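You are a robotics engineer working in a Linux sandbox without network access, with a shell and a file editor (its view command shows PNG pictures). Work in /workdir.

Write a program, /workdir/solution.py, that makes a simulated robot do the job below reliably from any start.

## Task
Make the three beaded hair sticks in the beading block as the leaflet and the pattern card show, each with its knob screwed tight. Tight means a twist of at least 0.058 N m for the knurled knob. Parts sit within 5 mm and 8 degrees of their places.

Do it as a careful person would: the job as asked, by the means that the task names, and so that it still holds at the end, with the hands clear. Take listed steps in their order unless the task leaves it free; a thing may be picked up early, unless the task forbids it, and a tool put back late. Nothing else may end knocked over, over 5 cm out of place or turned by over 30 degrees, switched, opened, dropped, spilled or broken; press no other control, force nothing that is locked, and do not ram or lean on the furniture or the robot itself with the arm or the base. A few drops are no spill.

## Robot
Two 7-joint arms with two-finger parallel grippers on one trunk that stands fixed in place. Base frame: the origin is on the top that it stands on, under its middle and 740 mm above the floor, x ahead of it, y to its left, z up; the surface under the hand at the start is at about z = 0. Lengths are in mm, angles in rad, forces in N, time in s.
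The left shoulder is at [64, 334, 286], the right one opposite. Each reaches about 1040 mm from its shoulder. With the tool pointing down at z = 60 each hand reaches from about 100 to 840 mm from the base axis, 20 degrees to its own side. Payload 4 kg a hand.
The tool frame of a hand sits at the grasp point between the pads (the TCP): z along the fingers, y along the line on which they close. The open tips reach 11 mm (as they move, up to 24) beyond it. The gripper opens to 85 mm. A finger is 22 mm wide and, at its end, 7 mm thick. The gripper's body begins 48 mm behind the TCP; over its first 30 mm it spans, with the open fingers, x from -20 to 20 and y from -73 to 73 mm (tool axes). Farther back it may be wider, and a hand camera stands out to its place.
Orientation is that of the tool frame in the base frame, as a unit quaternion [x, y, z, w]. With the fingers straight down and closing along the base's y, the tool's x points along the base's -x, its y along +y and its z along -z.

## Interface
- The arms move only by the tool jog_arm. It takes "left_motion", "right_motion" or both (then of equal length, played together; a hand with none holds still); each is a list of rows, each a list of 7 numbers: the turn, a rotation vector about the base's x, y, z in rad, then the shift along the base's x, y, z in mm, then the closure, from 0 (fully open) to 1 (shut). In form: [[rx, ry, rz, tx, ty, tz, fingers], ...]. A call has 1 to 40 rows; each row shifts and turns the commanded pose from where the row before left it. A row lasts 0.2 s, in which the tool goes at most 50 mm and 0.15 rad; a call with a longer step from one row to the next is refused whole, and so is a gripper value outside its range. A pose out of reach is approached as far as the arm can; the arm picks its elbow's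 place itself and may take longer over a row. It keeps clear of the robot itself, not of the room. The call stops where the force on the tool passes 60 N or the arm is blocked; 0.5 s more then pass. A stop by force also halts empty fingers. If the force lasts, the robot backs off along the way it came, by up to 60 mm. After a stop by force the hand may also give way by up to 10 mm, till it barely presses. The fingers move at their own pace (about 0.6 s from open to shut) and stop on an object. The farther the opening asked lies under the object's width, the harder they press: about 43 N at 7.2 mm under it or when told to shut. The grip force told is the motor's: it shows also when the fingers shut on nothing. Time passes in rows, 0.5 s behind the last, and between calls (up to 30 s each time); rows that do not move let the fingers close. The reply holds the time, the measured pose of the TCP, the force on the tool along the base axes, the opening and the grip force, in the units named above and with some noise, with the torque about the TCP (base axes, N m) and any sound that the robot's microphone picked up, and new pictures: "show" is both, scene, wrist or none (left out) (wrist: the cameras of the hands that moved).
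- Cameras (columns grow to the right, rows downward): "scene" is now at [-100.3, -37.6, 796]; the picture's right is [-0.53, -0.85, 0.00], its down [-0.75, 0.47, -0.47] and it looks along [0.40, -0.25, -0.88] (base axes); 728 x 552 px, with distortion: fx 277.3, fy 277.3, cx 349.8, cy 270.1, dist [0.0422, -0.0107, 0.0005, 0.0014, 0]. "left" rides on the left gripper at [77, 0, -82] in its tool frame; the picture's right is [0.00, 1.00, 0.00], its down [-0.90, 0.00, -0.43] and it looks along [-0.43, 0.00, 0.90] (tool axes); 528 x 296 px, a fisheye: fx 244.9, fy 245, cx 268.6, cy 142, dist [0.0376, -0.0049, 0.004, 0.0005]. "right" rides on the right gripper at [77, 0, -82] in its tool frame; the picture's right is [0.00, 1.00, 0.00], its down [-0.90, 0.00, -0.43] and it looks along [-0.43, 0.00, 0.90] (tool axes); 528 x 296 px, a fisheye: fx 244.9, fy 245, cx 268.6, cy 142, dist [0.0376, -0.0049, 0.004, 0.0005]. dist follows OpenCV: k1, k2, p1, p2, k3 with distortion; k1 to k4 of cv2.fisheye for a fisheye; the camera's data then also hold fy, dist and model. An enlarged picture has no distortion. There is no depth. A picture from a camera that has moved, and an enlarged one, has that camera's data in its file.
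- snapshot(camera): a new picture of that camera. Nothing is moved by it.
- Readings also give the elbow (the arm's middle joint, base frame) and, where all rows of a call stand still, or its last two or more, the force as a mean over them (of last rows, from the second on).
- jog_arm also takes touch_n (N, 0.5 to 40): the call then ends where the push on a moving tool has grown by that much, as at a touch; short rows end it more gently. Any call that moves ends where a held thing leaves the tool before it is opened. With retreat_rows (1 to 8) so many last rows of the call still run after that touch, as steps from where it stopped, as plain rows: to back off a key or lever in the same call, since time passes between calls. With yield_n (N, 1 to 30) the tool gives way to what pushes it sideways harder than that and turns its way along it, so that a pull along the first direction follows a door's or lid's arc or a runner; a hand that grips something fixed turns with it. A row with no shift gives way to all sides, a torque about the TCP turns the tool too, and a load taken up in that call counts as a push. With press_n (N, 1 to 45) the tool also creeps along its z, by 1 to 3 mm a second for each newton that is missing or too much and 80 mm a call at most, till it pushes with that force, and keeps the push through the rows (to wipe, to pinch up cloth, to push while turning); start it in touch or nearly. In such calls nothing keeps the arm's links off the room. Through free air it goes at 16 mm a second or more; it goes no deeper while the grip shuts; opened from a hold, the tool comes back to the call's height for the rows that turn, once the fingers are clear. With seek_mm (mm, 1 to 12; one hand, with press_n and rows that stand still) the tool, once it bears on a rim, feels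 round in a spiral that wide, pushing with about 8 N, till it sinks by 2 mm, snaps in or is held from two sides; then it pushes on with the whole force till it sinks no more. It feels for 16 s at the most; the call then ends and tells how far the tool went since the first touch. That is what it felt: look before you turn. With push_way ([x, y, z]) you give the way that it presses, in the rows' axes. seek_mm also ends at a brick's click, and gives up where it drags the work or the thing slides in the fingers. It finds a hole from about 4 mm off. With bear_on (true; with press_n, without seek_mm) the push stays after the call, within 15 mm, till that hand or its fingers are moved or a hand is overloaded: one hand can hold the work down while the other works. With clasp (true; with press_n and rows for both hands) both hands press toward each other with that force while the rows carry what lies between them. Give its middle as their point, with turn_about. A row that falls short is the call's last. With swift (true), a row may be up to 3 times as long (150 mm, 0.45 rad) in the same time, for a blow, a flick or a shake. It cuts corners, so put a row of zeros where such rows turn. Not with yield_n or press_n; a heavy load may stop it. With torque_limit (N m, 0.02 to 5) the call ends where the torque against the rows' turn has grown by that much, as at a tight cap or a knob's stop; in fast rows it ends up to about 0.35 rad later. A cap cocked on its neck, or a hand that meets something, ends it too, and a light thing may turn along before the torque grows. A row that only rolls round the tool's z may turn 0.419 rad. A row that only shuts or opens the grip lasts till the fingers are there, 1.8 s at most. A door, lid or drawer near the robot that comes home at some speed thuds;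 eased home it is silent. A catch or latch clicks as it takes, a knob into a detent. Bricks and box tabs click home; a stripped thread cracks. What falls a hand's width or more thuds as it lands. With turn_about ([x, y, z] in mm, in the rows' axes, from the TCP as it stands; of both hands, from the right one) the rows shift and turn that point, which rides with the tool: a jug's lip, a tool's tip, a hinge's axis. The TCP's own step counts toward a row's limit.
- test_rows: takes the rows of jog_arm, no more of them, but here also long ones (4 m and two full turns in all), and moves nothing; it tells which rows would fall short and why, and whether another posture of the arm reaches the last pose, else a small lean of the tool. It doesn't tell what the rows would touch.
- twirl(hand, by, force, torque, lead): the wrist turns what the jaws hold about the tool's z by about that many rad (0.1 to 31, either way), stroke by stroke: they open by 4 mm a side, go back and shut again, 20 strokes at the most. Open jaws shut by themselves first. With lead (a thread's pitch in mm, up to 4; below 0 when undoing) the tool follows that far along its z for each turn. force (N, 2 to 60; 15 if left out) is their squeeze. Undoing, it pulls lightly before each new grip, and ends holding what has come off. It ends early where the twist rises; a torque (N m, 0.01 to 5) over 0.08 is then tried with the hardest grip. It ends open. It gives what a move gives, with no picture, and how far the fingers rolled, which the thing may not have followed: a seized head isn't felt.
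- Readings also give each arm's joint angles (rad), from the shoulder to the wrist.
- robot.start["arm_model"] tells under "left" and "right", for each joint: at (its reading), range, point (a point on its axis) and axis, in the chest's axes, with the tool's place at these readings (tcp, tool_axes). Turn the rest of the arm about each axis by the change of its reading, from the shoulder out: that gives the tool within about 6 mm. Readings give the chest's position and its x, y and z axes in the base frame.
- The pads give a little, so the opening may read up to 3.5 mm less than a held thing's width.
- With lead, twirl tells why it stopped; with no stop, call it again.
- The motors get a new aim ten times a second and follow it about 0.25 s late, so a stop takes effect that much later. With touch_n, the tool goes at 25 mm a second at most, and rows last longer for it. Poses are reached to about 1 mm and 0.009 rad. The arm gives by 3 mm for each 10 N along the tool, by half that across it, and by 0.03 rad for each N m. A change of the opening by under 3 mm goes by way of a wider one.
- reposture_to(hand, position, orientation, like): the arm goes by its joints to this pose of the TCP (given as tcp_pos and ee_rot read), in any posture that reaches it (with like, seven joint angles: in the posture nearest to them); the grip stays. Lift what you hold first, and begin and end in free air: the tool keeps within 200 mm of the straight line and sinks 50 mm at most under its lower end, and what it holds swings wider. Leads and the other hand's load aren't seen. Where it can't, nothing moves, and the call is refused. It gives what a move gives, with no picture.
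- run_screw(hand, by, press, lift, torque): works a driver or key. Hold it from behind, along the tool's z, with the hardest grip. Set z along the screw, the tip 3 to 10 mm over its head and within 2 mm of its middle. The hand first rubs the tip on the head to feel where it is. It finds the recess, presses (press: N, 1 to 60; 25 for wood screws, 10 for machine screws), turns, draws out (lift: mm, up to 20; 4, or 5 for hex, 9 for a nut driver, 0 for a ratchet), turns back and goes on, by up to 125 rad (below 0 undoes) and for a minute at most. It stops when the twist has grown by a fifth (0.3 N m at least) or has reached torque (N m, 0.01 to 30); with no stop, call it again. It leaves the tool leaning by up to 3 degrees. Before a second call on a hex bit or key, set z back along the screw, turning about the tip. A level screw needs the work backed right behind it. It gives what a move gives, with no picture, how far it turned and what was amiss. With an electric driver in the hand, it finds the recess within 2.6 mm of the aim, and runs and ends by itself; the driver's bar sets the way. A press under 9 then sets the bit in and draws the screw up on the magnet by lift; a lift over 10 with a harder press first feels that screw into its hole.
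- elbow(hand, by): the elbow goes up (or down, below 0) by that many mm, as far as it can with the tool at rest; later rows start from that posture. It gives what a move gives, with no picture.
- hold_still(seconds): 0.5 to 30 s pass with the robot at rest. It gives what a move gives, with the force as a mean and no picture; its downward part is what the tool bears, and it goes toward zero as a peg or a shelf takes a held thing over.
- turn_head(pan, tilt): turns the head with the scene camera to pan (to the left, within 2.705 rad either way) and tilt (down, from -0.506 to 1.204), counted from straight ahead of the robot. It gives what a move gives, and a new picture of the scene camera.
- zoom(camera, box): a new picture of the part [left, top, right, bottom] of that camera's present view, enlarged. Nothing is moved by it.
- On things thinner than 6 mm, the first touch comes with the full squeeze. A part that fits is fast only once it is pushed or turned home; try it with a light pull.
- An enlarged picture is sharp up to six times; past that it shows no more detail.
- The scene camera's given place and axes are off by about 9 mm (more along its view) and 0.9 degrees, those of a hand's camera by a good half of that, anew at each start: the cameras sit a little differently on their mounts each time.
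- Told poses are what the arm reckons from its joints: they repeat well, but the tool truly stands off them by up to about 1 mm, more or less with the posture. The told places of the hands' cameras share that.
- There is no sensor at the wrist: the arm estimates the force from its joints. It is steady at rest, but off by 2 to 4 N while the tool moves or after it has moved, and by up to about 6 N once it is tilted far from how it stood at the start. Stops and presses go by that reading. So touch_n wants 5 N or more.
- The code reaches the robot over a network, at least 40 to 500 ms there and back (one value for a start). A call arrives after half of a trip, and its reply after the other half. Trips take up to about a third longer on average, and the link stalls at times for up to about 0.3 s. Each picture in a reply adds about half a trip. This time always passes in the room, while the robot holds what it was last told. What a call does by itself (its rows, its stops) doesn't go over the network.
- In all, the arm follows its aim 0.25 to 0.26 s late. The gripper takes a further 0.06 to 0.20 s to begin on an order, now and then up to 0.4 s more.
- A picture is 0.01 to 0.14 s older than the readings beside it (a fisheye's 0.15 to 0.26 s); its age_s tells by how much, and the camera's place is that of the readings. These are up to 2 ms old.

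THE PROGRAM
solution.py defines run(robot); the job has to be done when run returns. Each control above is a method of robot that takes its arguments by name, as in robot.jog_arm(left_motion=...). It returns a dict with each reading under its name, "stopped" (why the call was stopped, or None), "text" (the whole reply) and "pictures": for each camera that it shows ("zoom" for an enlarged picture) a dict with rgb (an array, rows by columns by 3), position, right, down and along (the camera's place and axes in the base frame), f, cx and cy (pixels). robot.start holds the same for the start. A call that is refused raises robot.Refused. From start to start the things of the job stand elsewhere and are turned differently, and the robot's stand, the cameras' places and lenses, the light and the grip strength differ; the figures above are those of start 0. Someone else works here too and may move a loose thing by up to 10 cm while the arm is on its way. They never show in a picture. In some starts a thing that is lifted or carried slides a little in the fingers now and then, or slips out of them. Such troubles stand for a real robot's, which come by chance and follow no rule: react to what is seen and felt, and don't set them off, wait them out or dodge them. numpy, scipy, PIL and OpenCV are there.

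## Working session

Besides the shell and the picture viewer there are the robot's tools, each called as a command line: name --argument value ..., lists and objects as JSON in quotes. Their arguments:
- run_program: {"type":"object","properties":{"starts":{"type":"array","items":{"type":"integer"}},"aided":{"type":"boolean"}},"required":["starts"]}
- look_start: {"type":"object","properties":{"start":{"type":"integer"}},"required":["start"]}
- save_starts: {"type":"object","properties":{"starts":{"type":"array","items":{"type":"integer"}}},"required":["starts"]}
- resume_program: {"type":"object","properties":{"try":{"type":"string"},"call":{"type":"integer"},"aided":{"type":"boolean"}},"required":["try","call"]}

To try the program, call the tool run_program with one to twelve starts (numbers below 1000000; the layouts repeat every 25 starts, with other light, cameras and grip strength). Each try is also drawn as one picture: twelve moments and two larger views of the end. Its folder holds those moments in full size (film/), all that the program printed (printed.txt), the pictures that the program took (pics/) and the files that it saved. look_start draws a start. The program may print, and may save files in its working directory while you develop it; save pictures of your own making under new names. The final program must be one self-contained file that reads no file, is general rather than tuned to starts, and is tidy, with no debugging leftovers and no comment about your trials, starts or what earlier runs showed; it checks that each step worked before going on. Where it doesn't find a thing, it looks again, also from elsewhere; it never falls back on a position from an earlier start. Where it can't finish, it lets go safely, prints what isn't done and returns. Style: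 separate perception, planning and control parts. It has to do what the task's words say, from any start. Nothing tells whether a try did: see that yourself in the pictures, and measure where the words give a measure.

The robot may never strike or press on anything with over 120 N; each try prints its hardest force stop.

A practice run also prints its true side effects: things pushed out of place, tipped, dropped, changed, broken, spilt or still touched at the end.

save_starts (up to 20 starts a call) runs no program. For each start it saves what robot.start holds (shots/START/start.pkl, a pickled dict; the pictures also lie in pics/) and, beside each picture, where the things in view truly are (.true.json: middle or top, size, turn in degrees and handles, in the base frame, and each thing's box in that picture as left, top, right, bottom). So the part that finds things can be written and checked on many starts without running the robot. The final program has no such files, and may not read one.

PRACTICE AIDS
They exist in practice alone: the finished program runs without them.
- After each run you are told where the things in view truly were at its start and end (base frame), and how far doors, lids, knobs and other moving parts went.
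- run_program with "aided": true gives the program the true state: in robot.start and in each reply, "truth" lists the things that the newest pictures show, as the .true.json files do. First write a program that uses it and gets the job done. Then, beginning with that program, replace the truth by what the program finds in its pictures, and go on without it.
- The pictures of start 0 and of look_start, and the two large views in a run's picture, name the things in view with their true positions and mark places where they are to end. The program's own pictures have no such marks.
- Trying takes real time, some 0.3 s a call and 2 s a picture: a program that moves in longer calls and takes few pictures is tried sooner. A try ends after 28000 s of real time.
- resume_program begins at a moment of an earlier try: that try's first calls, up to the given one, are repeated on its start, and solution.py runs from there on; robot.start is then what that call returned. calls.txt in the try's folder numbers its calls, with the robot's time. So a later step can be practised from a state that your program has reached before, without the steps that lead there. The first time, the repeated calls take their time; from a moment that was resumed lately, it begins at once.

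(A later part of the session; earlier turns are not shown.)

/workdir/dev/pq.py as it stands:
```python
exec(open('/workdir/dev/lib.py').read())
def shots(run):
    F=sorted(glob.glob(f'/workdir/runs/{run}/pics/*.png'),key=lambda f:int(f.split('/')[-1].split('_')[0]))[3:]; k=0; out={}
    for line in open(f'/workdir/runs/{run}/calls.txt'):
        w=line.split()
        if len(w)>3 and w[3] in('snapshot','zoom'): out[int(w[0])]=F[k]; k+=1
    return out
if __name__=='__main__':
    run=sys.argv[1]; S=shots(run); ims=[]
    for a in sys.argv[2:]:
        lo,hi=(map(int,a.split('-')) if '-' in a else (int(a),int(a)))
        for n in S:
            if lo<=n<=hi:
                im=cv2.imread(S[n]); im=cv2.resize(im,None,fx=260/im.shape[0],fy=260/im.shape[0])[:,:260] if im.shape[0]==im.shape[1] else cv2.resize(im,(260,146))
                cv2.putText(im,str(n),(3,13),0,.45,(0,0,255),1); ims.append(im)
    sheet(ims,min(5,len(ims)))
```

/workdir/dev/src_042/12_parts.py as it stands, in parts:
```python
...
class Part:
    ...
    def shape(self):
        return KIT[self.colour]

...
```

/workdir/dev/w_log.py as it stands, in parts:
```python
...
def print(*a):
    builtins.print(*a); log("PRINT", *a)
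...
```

```bash
cd /workdir; python - <<'E'
exec(open('/workdir/dev/pq.py').read().split("if __name__")[0])
S=[52,301,303,304,305,307,308,310,311,312,316,317]
for s in S:
    run=f'043_start{s}'
    calls=[l.split() for l in open(f'runs/{run}/calls.txt')]
    calls=[(int(w[0]),float(w[1]),w[3]) for w in calls if len(w)>3 and w[0].isdigit()]
    tw=[(n,round(t-calls[i-1][1],1)) for i,(n,t,c) in enumerate(calls) if c=='twirl']
    print(s,tw)
E
head -5 runs/043_start52/calls.txt; cat runs/043_start52/printed.txt | tail -5
```

```text
52 [(757, 16.1), (759, 12.7), (1031, 15.8), (1033, 12.8), (1187, 15.8), (1189, 12.3)]
301 [(616, 13.5), (618, 12.6), (689, 13.1), (691, 12.4), (764, 14.9), (766, 12.4)]
303 [(595, 14.6), (597, 12.4), (686, 11.9), (688, 12.4), (690, 6.6), (707, 12.6), (709, 12.4), (779, 14.7), (781, 12.2)]
304 [(734, 18.1), (736, 12.3), (828, 14.0), (830, 13.5), (898, 12.5), (900, 13.1)]
305 [(604, 15.9), (606, 13.4), (686, 15.9), (688, 12.3), (766, 15.2), (768, 15.1)]
307 [(642, 16.7), (644, 12.8), (725, 16.5), (727, 12.8), (805, 16.5), (807, 12.7)]
308 [(632, 12.3), (634, 12.8), (704, 13.7), (706, 12.6), (817, 13.2), (819, 12.9)]
310 [(615, 23.4), (617, 16.5), (619, 15.0), (636, 12.3), (638, 14.4), (654, 13.5), (656, 15.1), (694, 14.6), (696, 11.7), (765, 12.4), (767, 12.3), (835, 19.4), (837, 13.9), (854, 13.0), (856, 7.3), (870, 12.9), (872, 12.4)]
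311 [(632, 14.0), (634, 12.4), (706, 14.4), (708, 12.4), (781, 21.0), (783, 10.2), (799, 9.8), (813, 9.9), (850, 12.6), (852, 12.6)]
312 [(556, 12.5), (558, 12.5), (628, 12.6), (630, 12.5), (698, 20.9), (700, 12.7)]
316 [(617, 16.5), (619, 12.1), (715, 18.4), (717, 12.5), (793, 16.4), (795, 12.9)]
317 [(570, 13.8), (572, 12.3), (641, 13.3), (643, 12.7), (711, 13.7), (713, 12.4)]
1 1.0 s jog_arm
2 1.9 s jog_arm
3 10.1 s reposture_to
4 11.2 s jog_arm
5 15.0 s reposture_to
trying again: the brass part is not where it was
trying again: the brass part is not where it was
stick 1 is done
stick 2 is done
stick 3 is done
```

```bash
cd /workdir; sed -n 2520,2746p solution.py
```

```text
            return sum(alike(part.colour, colour) and part.is_sure for part in bench.parts)

        bench = self.station.bench
        needed = [other for stack in bench.stacks for other in (*stack.wanted[stack.beads:], "brass")]
        expected = max(count(), sum(alike(other, colour) for other in needed))
        self.survey.search_parts()
        return count() > expected


class Screwing:
    """Both hands' work: the left holds the stick, which would spin in its hole, and the right turns the knob."""
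    ROLL, SHORTEST_STROKE = 0.41, 0.3
    RUN = 2 * math.pi * THREAD_RUN / THREAD_PITCH
    TWIST = 1.3 * TIGHT
    # The twist in N m that the stick withstands for each newton of the grip, and of a push against its hole.
    GRIP_HOLD, HOLE_HOLD = 0.003, 0.002
    LOOSE, LIGHT = KNOB.width + 5, KNOB.width - 2.4
    # Where the knob waits for the left hand: low, and far from the table's edge.
    WAITING = [(270, -30, 90, facing) for facing in range(-90, 91, 30)]

    def __init__(self, station, survey, threading):
        self.station, self.survey, self.threading = station, survey, threading
        self.picker, self.turner, self.holder = threading.picker, station.right, station.left

    def add_knob(self, stack):
        station = self.station
        if not stack.capped and (self.turner.load is None or self.picker.shape is not KNOB):
            self.threading.supply.fetch("brass")
        if not station.go_to(self.turner, *self.WAITING, opening=self.turner.opening):
            self.survey.rest(self.turner)
        behind = azimuth(station.bench.block[:3, 1]) + deg(15)
        hold = station.reach(self.holder, holding_plans(station.planner(self.holder, stack), stack, behind), 1, stack)
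        try:
            if self.holder.feel_to(hold.way[2], 5, 10) > 5:
                station.shun(hold)
                raise Trouble("something is in the way of the left hand")
            self.screw_on(stack, hold)
        finally:
            self.holder.ease()
            self.holder.open_to(hold.opening)
            self.holder.glide(hold.way[1], step=25)
            self.turner.has_lost_load()
            self.survey.rest(self.turner)
            self.holder.glide(hold.way[0], step=25)

    def screw_on(self, stack, hold):
        plan = self.threading.come_over(stack, 0)
        try:
            if stack.capped:
                self.hold(hold)
            else:
                self.start(stack, plan, hold)
            self.brace(1.25 * self.TWIST - self.GRIP_HOLD * self.holder.squeeze)
            self.run_down(stack)
            self.tighten(stack)
            knob, views = self.find_knob(stack)
            gap = measure_gap(stack.hole, knob, KIT[stack.wanted[-1]], views)
        finally:
            if stack.capped:
                self.turner.open_to(plan.opening)
            self.threading.rise(plan)
            stack.capped = stack.capped or self.threading.has_fallen_on(stack)
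        stack.tight = gap < THREAD_RUN / 2
        if not stack.tight:
            raise Trouble("the knob is not down on its beads")

    def hold(self, plan):
        if not self.holder.grip(7, 7):
            self.station.shun(plan)
            raise Trouble("the left hand has no hold of the stick")

    def brace(self, missing):
        """Where the grip holds too little twist, let the friction in the hole make up what is missing."""
        if missing > 0:
            self.turner.open_to(KNOB_OPENING)
            self.holder.bear(min(missing / self.HOLE_HOLD, 20))

    def start(self, stack, plan, hold):
        """Put the knob on while the stick can still give way; then right the stick, hold it and turn once."""
        hand = self.turner
        self.threading.put_on(stack, plan, enough=1.8)
        rested, stack.capped = hand.pose, True
        hand.glide(moved(hand.aim, at_height(stack.hole - carry(hand.pose, self.picker.held[:3, 3]), 0)), step=1.5)
        self.hold(hold)
        axis = frame(carry(hand.aim, self.picker.held[:3, 3]))
        hand.glide(*(moved(axis, -self.lead(turn) * UP, -turn * UP) @ inverse(axis) @ hand.aim
                     for turn in np.arange(0.13, max(-self.free_rolls(stack)[0], self.SHORTEST_STROKE), 0.13)))
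        if not self.resists_pull():
            stack.capped = False
            self.threading.note_rest(stack, rested)
            raise Trouble("the knob has not caught its thread")

    def resists_pull(self):
        hand, start = self.turner, self.turner.aim
        if hand.feel_to(moved(start, 10 * UP), 1, 7) < 4:
            return False
        hand.glide(start)
        return True

    @staticmethod
    def lead(turn):
        return turn / (2 * math.pi) * THREAD_PITCH

    def free_rolls(self, stack):
        on, back = free_rolls(self.station.planner(self.turner, stack), self.turner.aim, self.turner.joints[6])
        if back - on < self.SHORTEST_STROKE:
            raise Trouble("the right hand has no room to turn")
        return on, back

    def rolling(self, turn, closure, lead=0.0):
        """Rows that roll the right hand about its own axis; a turn below 0 is the way that the knob goes on."""
        count = math.ceil(abs(turn) / self.ROLL + 1e-6)
        return [[*(-turn / count * self.turner.aim[:3, 2]), 0, 0, lead / count, closure]] * count

    def play(self, rows):
        if stopped := self.turner.jog(rows):
            raise Trouble(f"the right hand was stopped: {stopped}")

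    def find_knob(self, stack):
        """The knob's middle, and the views of it from two sides; the wrist is left at a stroke's end."""
        hand, views = self.turner, []
        hand.open_to(KNOB_OPENING)
        on, back = self.free_rolls(stack)
        first = min(on + 1.6, back)
        for turn in (first, on - first):
            self.play(self.rolling(turn, hand.closure))
            views.append(hand.close_up(stack.tip, 18))
        if (knob := measure_knob(stack.hole, stack.seat, views)) is None:
            stack.capped = False
            raise Trouble("the knob is not on its stick")
        return knob, views

    def centre_on_knob(self, stack):
        """Bring the open fingers round the knob, with their tips above the beads."""
        hand = self.turner
        place = at_height(self.find_knob(stack)[0], stack.seat + finger_reach(KNOB.width) + 4.5)
        hand.line_up(tool_pose(place, azimuth(hand.aim[:3, 0])))

    def run_down(self, stack):
        """Spin the knob down its thread with a grip so light that it slips once the knob is seated."""
        hand = self.turner
        self.centre_on_knob(stack)
        loose, light = hand.closure_for(self.LOOSE), hand.closure_for(self.LIGHT)
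        turn = max(self.free_rolls(stack)[1], self.SHORTEST_STROKE)
        stroke = (self.rolling(turn, loose, self.lead(turn)) + [[0, 0, 0, 0, 0, 0, light]]
                  + self.rolling(-turn, light, -self.lead(turn)) + [[0, 0, 0, 0, 0, 0, loose]])
        for _ in range(math.ceil(self.RUN / turn)):
            self.play(stroke)

    def withstands(self, stack, by):
        """Turn the knob on with a firm grip, and tell whether it held out against the whole twist."""
        while by > 0.1:
            on, back = self.free_rolls(stack)
            turn = min(by, back - on)
            self.play(self.rolling(max(on + turn, 0), self.turner.closure_for(self.LOOSE)))
            if "twist" in (self.turner.twirl(by=turn, force=60, torque=self.TWIST, lead=THREAD_PITCH) or ""):
                return True
            by -= turn
        return False

    def tighten(self, stack):
        """Turn until the twist is reached, and try it once more.  If the stick turns along, brace it harder."""
        for missing in (0, 0, 0.016, 0.012):
            if missing:
                self.brace(missing)
                self.centre_on_knob(stack)
            if self.withstands(stack, 3.5) and self.withstands(stack, 1):
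                return
        raise Trouble("the knob does not get tight")


class Job:
    """The leaflet's steps in their order: the sticks, the beads layer by layer, then the knobs."""

    def __init__(self, robot):
        self.station = station = Station(robot)
        self.survey = Survey(station)
        self.sticks, self.supply = Sticks(station, self.survey), Supply(station, self.survey)
        self.threading = Threading(station, self.survey, self.supply)
        self.screwing = Screwing(station, self.survey, self.threading)

    @property
    def stacks(self):
        return self.station.bench.stacks if self.station.bench else []

    def build(self):
        station = self.station
        persist(station, self.survey.run, 2)
        for stack in sorted(self.stacks, key=lambda stack: -apart(stack.hole, station.left.arm.shoulder)):
            persist(station, functools.partial(self.sticks.stand, stack), 8)
        for _ in range(BEADS_PER_STICK):
            for stack in self.stacks:
                persist(station, functools.partial(self.threading.add_bead, stack), 12)
        for stack in self.stacks:
            persist(station, functools.partial(self.screwing.add_knob, stack), 12)

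    def clear_away(self):
        """Lay down what the hands still hold, and take them away from the work."""
        station = self.station
        has_sticks = all(stack.standing for stack in self.stacks)
        for picker in (self.supply.helper, self.supply.picker):
            hand = picker.hand
            put_down = picker.put_down if has_sticks else functools.partial(self.sticks.put_down, hand)
            try:
                if hand.load is not None:
                    persist(station, put_down, 2)
                if station.bench:
                    self.survey.rest(hand)
            except station.faults as trouble:
                print(f"the {hand.side} hand stays where it is: {trouble}")

    def report(self):
        if not self.stacks:
            print("not done: none of the sticks is begun")
        for number, stack in enumerate(self.stacks, 1):
            undone = stack.undone()
            print(f"stick {number} is not done: {', '.join(undone)}" if undone else f"stick {number} is done")


def run(robot):
    job = Job(robot)
    try:
        job.build()
    except job.station.faults as trouble:
        print(f"giving up: {trouble}")
    job.clear_away()
    job.report()
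```

```bash
cd /workdir; python - <<'E'
exec(open('/workdir/dev/pq.py').read().split("if __name__")[0])
S=[52,301,303,304,305,307,308,310,311,312,316,317]
rows=[]
for s in S:
    run=f'043_start{s}'
    sh=shots(run)
    calls=[l.split() for l in open(f'runs/{run}/calls.txt')]
    calls=[(int(w[0]),w[3]) for w in calls if len(w)>3 and w[0].isdigit()]
    tw=[n for n,c in calls if c=='twirl']
    last=[n for i,n in enumerate(tw) if i==len(tw)-1 or tw[i+1]-n>45]
    ims=[]
    for n in last:
        after=[k for k in sh if k>n][:2]
        for k in after:
            im=cv2.imread(sh[k]); im=cv2.resize(im,(250,250))
            cv2.putText(im,f'{s}:{k}',(3,13),0,.5,(0,0,255),1); ims.append(im)
    print(s,last)
    ims=(ims+[np.zeros((250,250,3),np.uint8)]*6)[:6]
    rows.append(np.hstack(ims))
cv2.imwrite('dev/knobs043_0.png',np.vstack(rows[:6])); cv2.imwrite('dev/knobs043_1.png',np.vstack(rows[6:]))
E
```

```text
52 [759, 1033, 1189]
301 [618, 691, 766]
303 [597, 709, 781]
304 [736, 830, 900]
305 [606, 688, 768]
307 [644, 727, 807]
308 [634, 706, 819]
310 [696, 767, 872]
311 [634, 708, 852]
312 [558, 630, 700]
316 [619, 717, 795]
317 [572, 643, 713]
```

View /workdir/dev/knobs043_0.png

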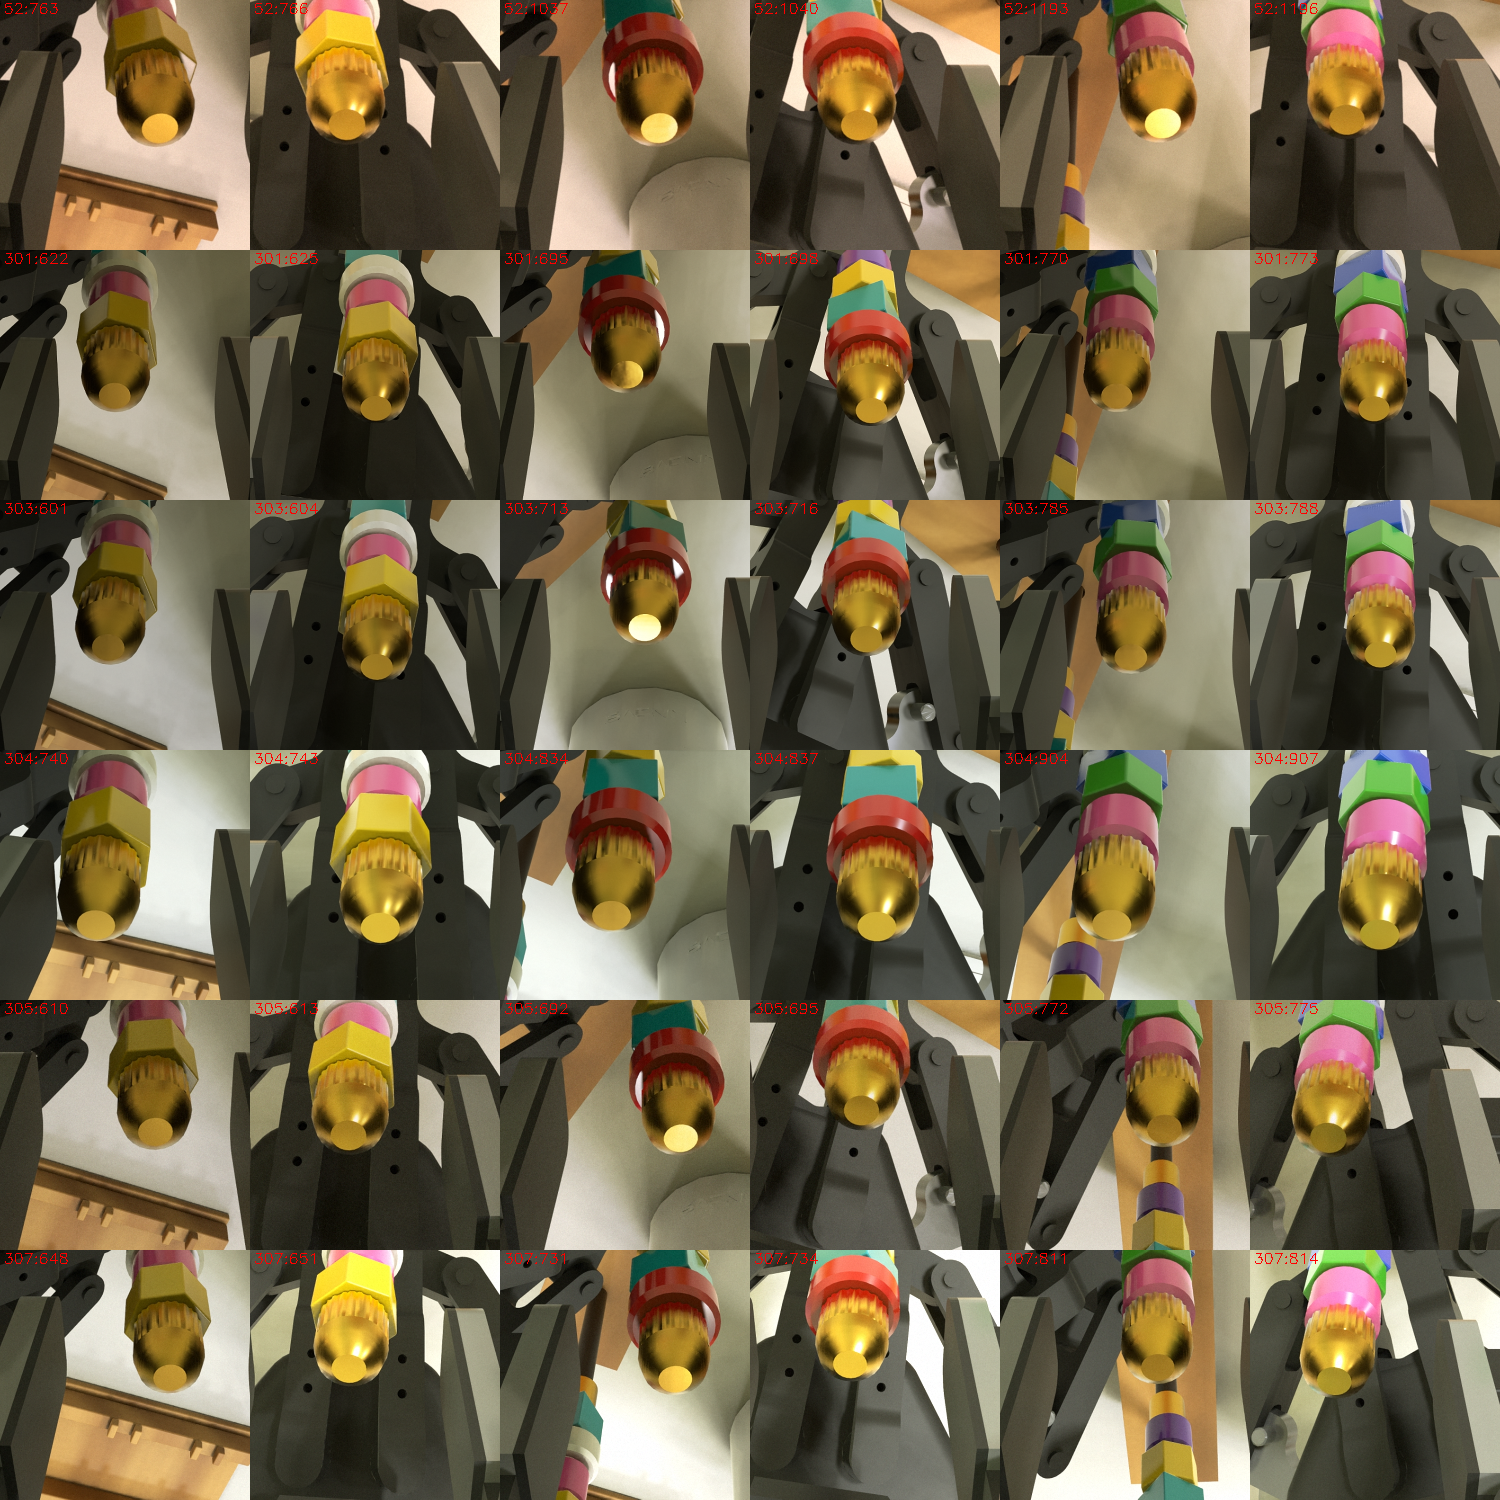

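View /workdir/dev/knobs043_1.png

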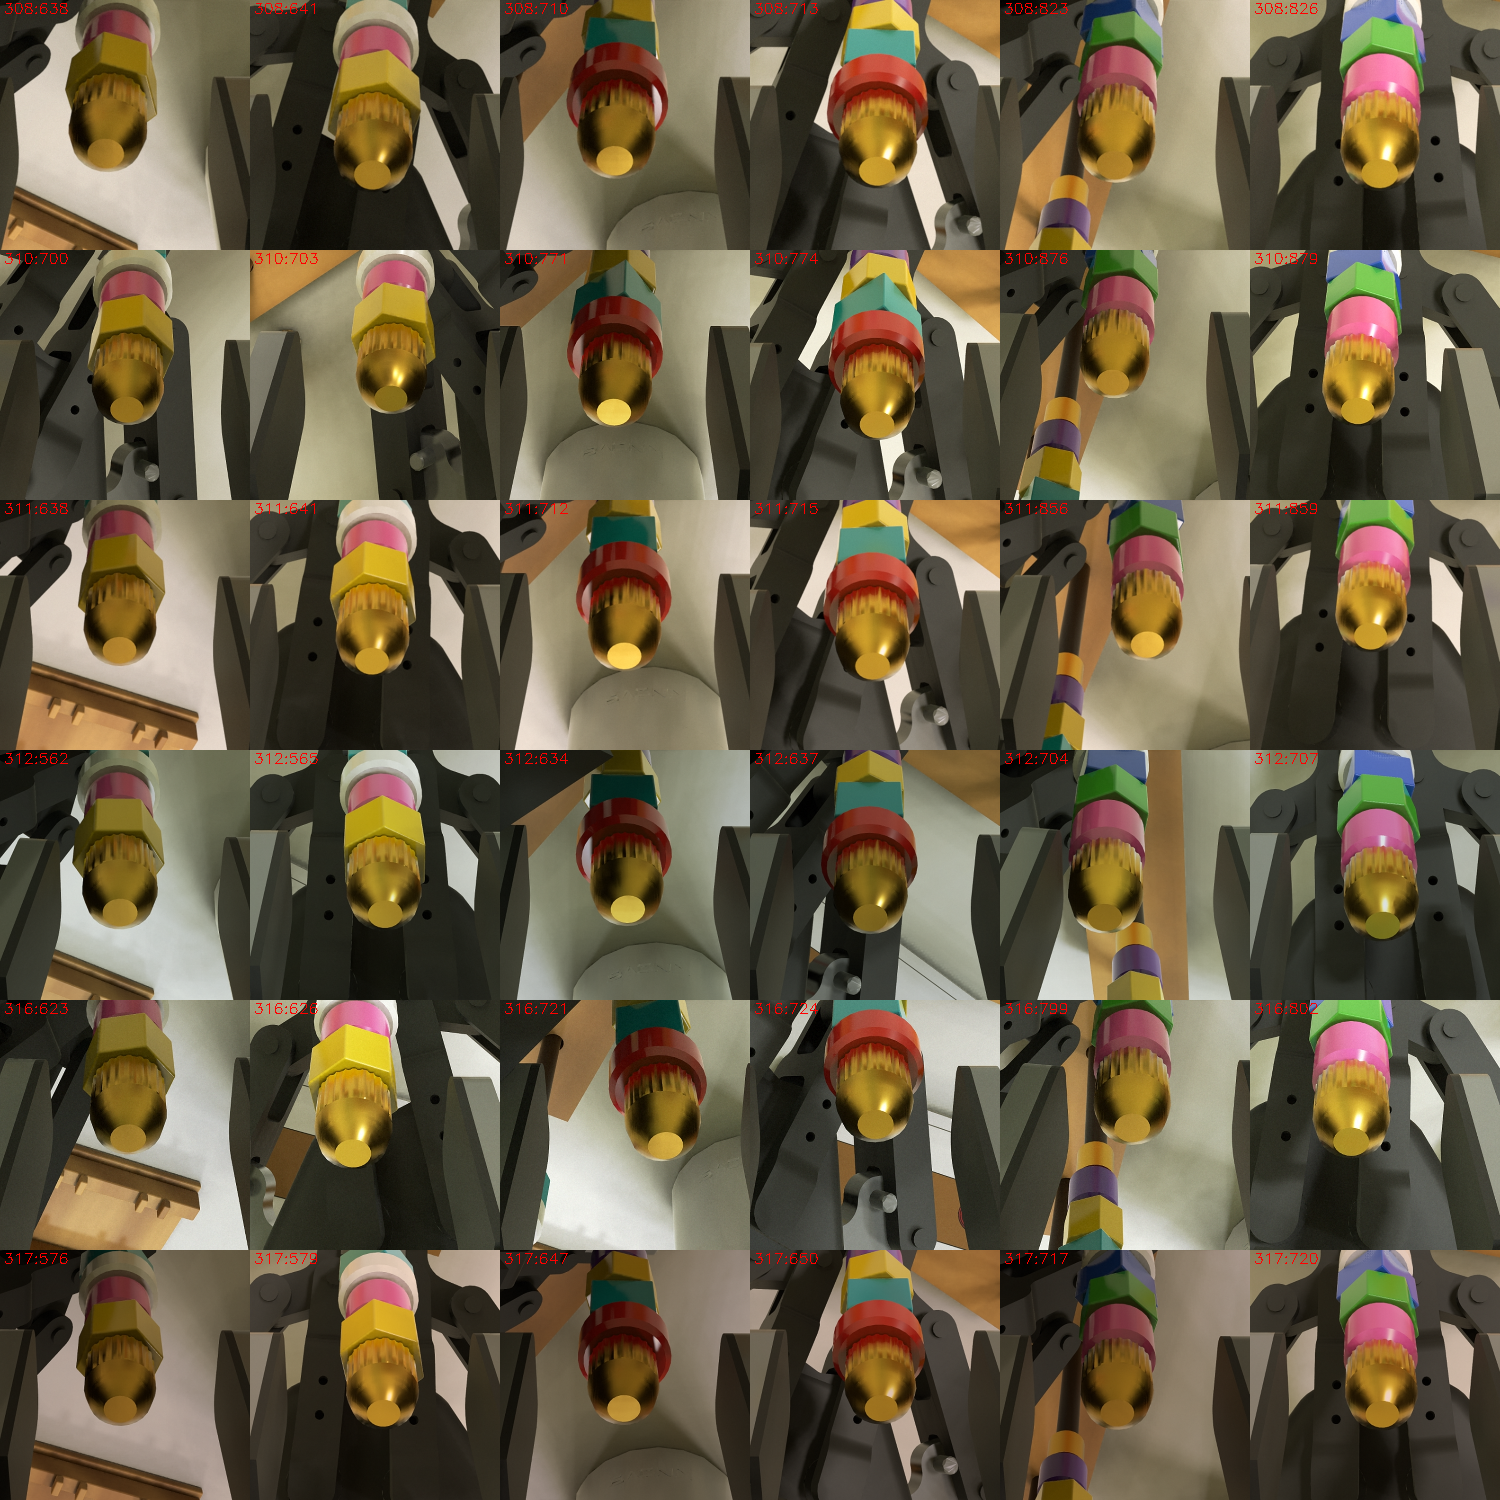

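```bash
cd /workdir; python - <<'E'
import numpy as np
holes=np.array([(222.7,-279.3),(275.8,-332.3),(328.8,-385.4)])
D={
52:"s274,-333,89 c223,-282,124 d326,-387,121 b325,-387,159 h222,-283,160 s327,-386,89 b274,-333,124 h273,-334,137 c273,-334,150 d272,-334,161 s222,-281,89 d222,-282,135 c326,-387,133 h325,-387,146 b222,-283,147 k272,-334,173",
301:"s277,-332,89 c223,-277,124 d223,-277,135 b223,-276,147 h279,-332,137 s330,-385,89 b279,-332,124 h223,-276,160 c279,-332,150 d279,-332,161 s223,-278,89 d330,-386,121 c330,-386,133 h330,-386,146 b330,-386,159 k279,-332,173",
303:"s278,-332,89 c280,-333,150 d328,-387,121 b328,-388,159 h279,-333,137 s328,-387,89 b279,-332,124 h223,-275,160 c223,-277,124 d280,-333,161 s223,-277,89 d223,-276,135 c328,-388,133 h328,-388,146 b223,-276,147 k280,-333,173",
304:"s276,-330,89 c275,-329,150 d328,-383,121 b223,-276,147 h275,-329,137 s329,-384,89 b275,-330,124 h223,-276,160 c223,-277,124 d275,-329,161 s223,-277,89 d223,-276,135 c328,-382,133 h328,-382,146 b328,-382,159 k223,-275,173",
305:"s274,-333,89 c220,-281,124 d220,-281,135 b220,-281,147 h273,-333,137 s328,-387,89 b274,-333,124 h219,-281,160 c273,-333,150 d273,-333,161 s221,-280,89 d328,-388,121 c327,-388,133 h326,-389,146 b326,-389,159 k326,-389,173",
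307:"s274,-334,89 c223,-283,124 d329,-390,121 b223,-284,147 h273,-335,137 s329,-388,89 b274,-335,124 h223,-285,160 c273,-335,150 d273,-336,161 s223,-282,89 d222,-284,135 c329,-390,133 h329,-391,146 b328,-392,159 k328,-392,173",
308:"s275,-331,89 c275,-330,150 d224,-277,135 b330,-382,159 h224,-276,160 s329,-384,89 b275,-330,124 h275,-330,137 c224,-277,124 d275,-329,161 s223,-277,89 d329,-383,121 c329,-382,133 h329,-382,146 b224,-276,147 k274,-329,173",
310:"s277,-331,89 c277,-330,150 d329,-382,121 b329,-381,159 h222,-277,160 s329,-383,89 b277,-331,124 h277,-330,137 c222,-277,124 d277,-330,161 s223,-278,89 d222,-277,135 c329,-381,133 h329,-381,146 b222,-277,147 k330,-380,173",
311:"s275,-334,89 c225,-279,124 d225,-279,135 b225,-279,147 h275,-334,137 s329,-387,89 b275,-334,124 h225,-280,160 c275,-334,150 d275,-334,161 s224,-279,89 d329,-389,121 c328,-389,133 h327,-389,146 b327,-390,159 k275,-335,173",
312:"s276,-332,89 c277,-331,150 d329,-381,121 b221,-277,147 h277,-331,137 s329,-383,89 b276,-331,124 h221,-277,160 c222,-278,124 d277,-331,161 s222,-278,89 d222,-277,135 c329,-381,133 h329,-381,146 b329,-380,159 k329,-380,173",
316:"s275,-334,89 c222,-278,124 d223,-278,135 b223,-277,147 h274,-335,137 s331,-385,89 b275,-335,124 h223,-278,160 c274,-336,150 d274,-336,161 s223,-278,89 d333,-386,121 c333,-386,133 h333,-386,146 b334,-386,159 k223,-278,173",
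317:"s275,-331,89 c274,-331,150 d331,-386,121 b332,-386,159 h224,-277,160 s331,-385,89 b275,-331,124 h274,-331,137 c224,-277,124 d274,-331,161 s223,-278,89 d224,-277,135 c331,-386,133 h331,-386,146 b224,-277,147 k224,-277,173"}
for s,t in D.items():
    P=[(w[0],np.array(eval(w[1:]),float)) for w in t.split()]
    out=[]
    for h in holes:
        mine=sorted([(p[2],k,p) for k,p in P if np.hypot(*(p[:2]-h))<15],key=lambda x:x[0])
        z=np.array([m[0] for m in mine]); off=np.array([m[2][:2]-h for m in mine])
        slope=((z-20)[:,None]*off).sum(0)/((z-20)**2).sum()
        res=np.abs(off-(z-20)[:,None]*slope).max()
        out.append(f"{''.join(m[1] for m in mine):6s} stick {np.hypot(*off[0]):.1f} top {np.hypot(*off[-1]):.1f} knob~{np.hypot(*slope)*153:.1f} lean {np.degrees(np.hypot(*slope)):.1f} res {res:.1f}")
    print(s,' | '.join(out))
E
```

```text
52 scdbh  stick 1.8 top 3.8 knob~4.1 lean 1.5 res 0.8 | sbhcdk stick 1.9 top 4.2 knob~4.0 lean 1.5 res 0.7 | sdchb  stick 1.9 top 4.1 knob~4.6 lean 1.7 res 0.3
301 scdbh  stick 1.3 top 3.3 knob~3.5 lean 1.3 res 0.4 | sbhcdk stick 1.2 top 3.2 knob~3.7 lean 1.4 res 0.7 | sdchb  stick 1.3 top 1.3 knob~1.7 lean 0.6 res 0.7
303 scdbh  stick 2.3 top 4.3 knob~4.3 lean 1.6 res 0.6 | sbhcdk stick 2.2 top 4.3 knob~4.5 lean 1.7 res 0.7 | sdchb  stick 1.8 top 2.7 knob~3.2 lean 1.2 res 0.4
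304 scdbhk stick 2.3 top 4.3 knob~4.0 lean 1.5 res 0.5 | sbhcd  stick 2.3 top 3.4 knob~4.0 lean 1.5 res 0.6 | sdchb  stick 1.4 top 3.5 knob~4.0 lean 1.5 res 0.6
305 scdbh  stick 1.8 top 4.1 knob~4.3 lean 1.6 res 0.4 | sbhcd  stick 1.9 top 2.9 knob~3.4 lean 1.3 res 0.4 | sdchbk stick 1.8 top 4.6 knob~4.7 lean 1.8 res 1.0
307 scdbh  stick 2.7 top 5.7 knob~5.9 lean 2.2 res 0.8 | sbhcd  stick 2.5 top 4.6 knob~4.9 lean 1.8 res 0.4 | sdchbk stick 2.6 top 6.6 knob~6.7 lean 2.5 res 0.6
308 scdbh  stick 2.3 top 3.5 knob~4.0 lean 1.5 res 0.6 | sbhcdk stick 1.5 top 3.8 knob~3.4 lean 1.3 res 0.6 | sdchb  stick 1.4 top 3.6 knob~4.0 lean 1.5 res 0.7
310 scdbh  stick 1.3 top 2.4 knob~3.0 lean 1.1 res 0.6 | sbhcd  stick 1.8 top 2.6 knob~3.0 lean 1.1 res 0.5 | sdchbk stick 2.4 top 5.5 knob~5.3 lean 2.0 res 0.7
311 scdbh  stick 1.3 top 2.4 knob~2.9 lean 1.1 res 0.8 | sbhcdk stick 1.9 top 2.8 knob~2.5 lean 0.9 res 0.6 | sdchb  stick 1.6 top 4.9 knob~5.0 lean 1.9 res 1.1
312 scdbh  stick 1.5 top 2.9 knob~3.0 lean 1.1 res 0.5 | sbhcd  stick 0.4 top 1.8 knob~1.9 lean 0.7 res 0.6 | sdchbk stick 2.4 top 5.4 knob~5.7 lean 2.2 res 0.6
316 scdbhk stick 1.3 top 1.3 knob~1.8 lean 0.7 res 0.8 | sbhcd  stick 1.9 top 4.1 knob~4.4 lean 1.7 res 0.5 | sdchb  stick 2.2 top 5.2 knob~5.6 lean 2.1 res 0.7
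317 scdbhk stick 1.3 top 2.6 knob~3.1 lean 1.2 res 0.5 | sbhcd  stick 1.5 top 2.2 knob~2.6 lean 1.0 res 0.5 | sdchb  stick 2.2 top 3.3 knob~3.3 lean 1.2 res 0.7
```

```bash
cd /workdir; python - <<'E'
exec(open('/workdir/dev/pq.py').read().split("if __name__")[0])
run='043_start52'; sh=shots(run)
ks=[k for k in sh if 670<=k<=1020]
print(len(ks),ks)
ims=[]
for k in ks:
    im=cv2.imread(sh[k]); 
    if im.shape[0]==im.shape[1] or abs(im.shape[0]-im.shape[1])<0.25*im.shape[0]: im=cv2.resize(im,(160,160))
    else:
        t=np.zeros((160,160,3),np.uint8); t[35:125]=cv2.resize(im,(160,90)); im=t
    cv2.putText(im,str(k),(3,13),0,.45,(0,0,255),1); ims.append(im)
while len(ims)%11: ims.append(np.zeros((160,160,3),np.uint8))
cv2.imwrite('dev/m52.png',np.vstack([np.hstack(ims[i:i+11]) for i in range(0,len(ims),11)]))
E
```

```text
69 [679, 684, 700, 705, 722, 742, 745, 763, 766, 781, 782, 783, 786, 787, 788, 791, 792, 793, 796, 797, 798, 802, 808, 822, 825, 826, 830, 833, 834, 838, 841, 842, 846, 849, 850, 854, 860, 874, 877, 878, 882, 888, 895, 908, 911, 912, 916, 917, 918, 921, 922, 923, 926, 927, 928, 931, 932, 933, 937, 943, 946, 947, 954, 959, 974, 979, 996, 1016, 1019]
```

View /workdir/dev/m52.png

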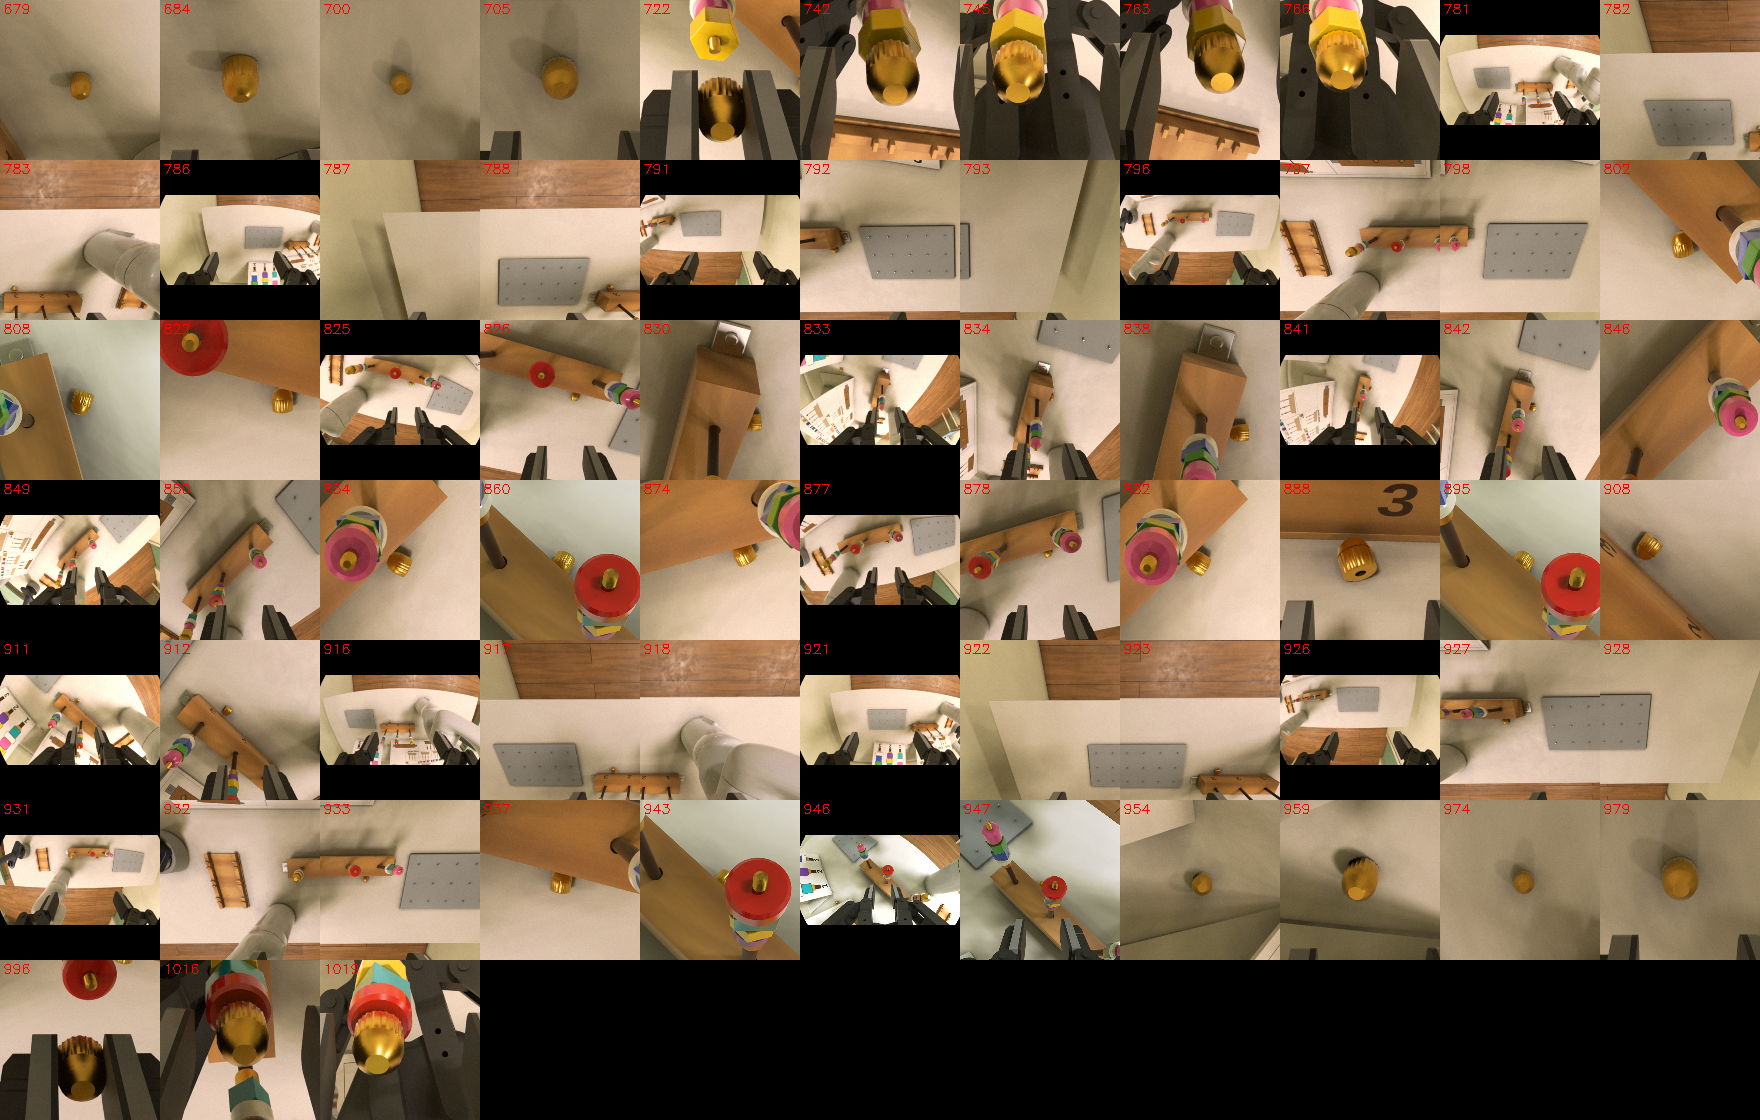

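```bash
cd /workdir; python - <<'E'
exec(open('/workdir/dev/pq.py').read().split("if __name__")[0])
run='043_start52'; sh=shots(run)
ks=[k for k in sh if 520<=k<=680 or 1041<=k<=1180]
ims=[]
for k in ks:
    im=cv2.imread(sh[k]); 
    if abs(im.shape[0]-im.shape[1])<0.25*im.shape[0]: im=cv2.resize(im,(200,200))
    else:
        t=np.zeros((200,200,3),np.uint8); t[44:156]=cv2.resize(im,(200,112)); im=t
    cv2.putText(im,str(k),(3,13),0,.45,(0,0,255),1); ims.append(im)
while len(ims)%9: ims.append(np.zeros((200,200,3),np.uint8))
cv2.imwrite('dev/m52.png',np.vstack([np.hstack(ims[i:i+9]) for i in range(0,len(ims),9)]))
E
awk '$1>=585 && $1<=675' runs/043_start52/calls.txt | awk '{printf "%s:%s:%s  ", $1,$2,$4}'
```

```text
585:900.0:hold_still  586:900.1:zoom  587:903.1:test_rows  588:904.0:jog_arm  589:906.9:jog_arm  590:908.2:jog_arm  591:909.3:jog_arm  592:911.2:jog_arm  593:914.7:reposture_to  594:916.2:jog_arm  595:917.4:hold_still  596:917.5:zoom  597:918.6:jog_arm  598:919.8:hold_still  599:920.0:snapshot  600:920.3:zoom  601:922.8:reposture_to  602:923.0:test_rows  603:924.2:hold_still  604:924.4:zoom  605:925.8:test_rows  606:927.2:jog_arm  607:928.5:jog_arm  608:929.6:hold_still  609:929.8:zoom  610:931.4:test_rows  611:932.3:jog_arm  612:935.4:jog_arm  613:936.4:jog_arm  614:938.3:jog_arm  615:938.5:test_rows  616:941.0:jog_arm  617:946.5:reposture_to  618:946.6:test_rows  619:947.9:jog_arm  620:949.4:jog_arm  621:951.7:jog_arm  622:958.9:reposture_to  623:959.0:test_rows  624:959.9:jog_arm  625:961.1:hold_still  626:961.2:zoom  627:963.0:jog_arm  628:966.3:jog_arm  629:968.4:jog_arm  630:969.6:jog_arm  631:975.6:jog_arm  632:977.6:jog_arm  633:978.9:jog_arm  634:980.3:jog_arm  635:981.4:jog_arm  636:986.0:reposture_to  637:987.4:jog_arm  638:989.5:jog_arm  639:992.5:reposture_to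  640:993.5:test_rows  641:995.0:jog_arm  642:997.3:jog_arm  643:1005.2:reposture_to  644:1005.4:test_rows  645:1006.7:jog_arm  646:1007.8:jog_arm  647:1008.9:jog_arm  648:1010.1:hold_still  649:1011.4:jog_arm  650:1012.7:jog_arm  651:1014.0:jog_arm  652:1015.2:jog_arm  653:1016.5:jog_arm  654:1017.8:jog_arm  655:1019.1:jog_arm  656:1020.4:jog_arm  657:1022.7:jog_arm  658:1023.9:hold_still  659:1024.1:zoom  660:1026.0:jog_arm  661:1027.2:hold_still  662:1027.4:zoom  663:1028.8:jog_arm  664:1029.7:jog_arm  665:1030.9:hold_still  666:1031.1:zoom  667:1033.1:jog_arm  668:1034.4:jog_arm  669:1035.5:jog_arm  670:1038.3:reposture_to  671:1039.6:jog_arm  672:1041.8:jog_arm  673:1045.5:reposture_to  674:1046.6:jog_arm  675:1047.1:test_rows  
```

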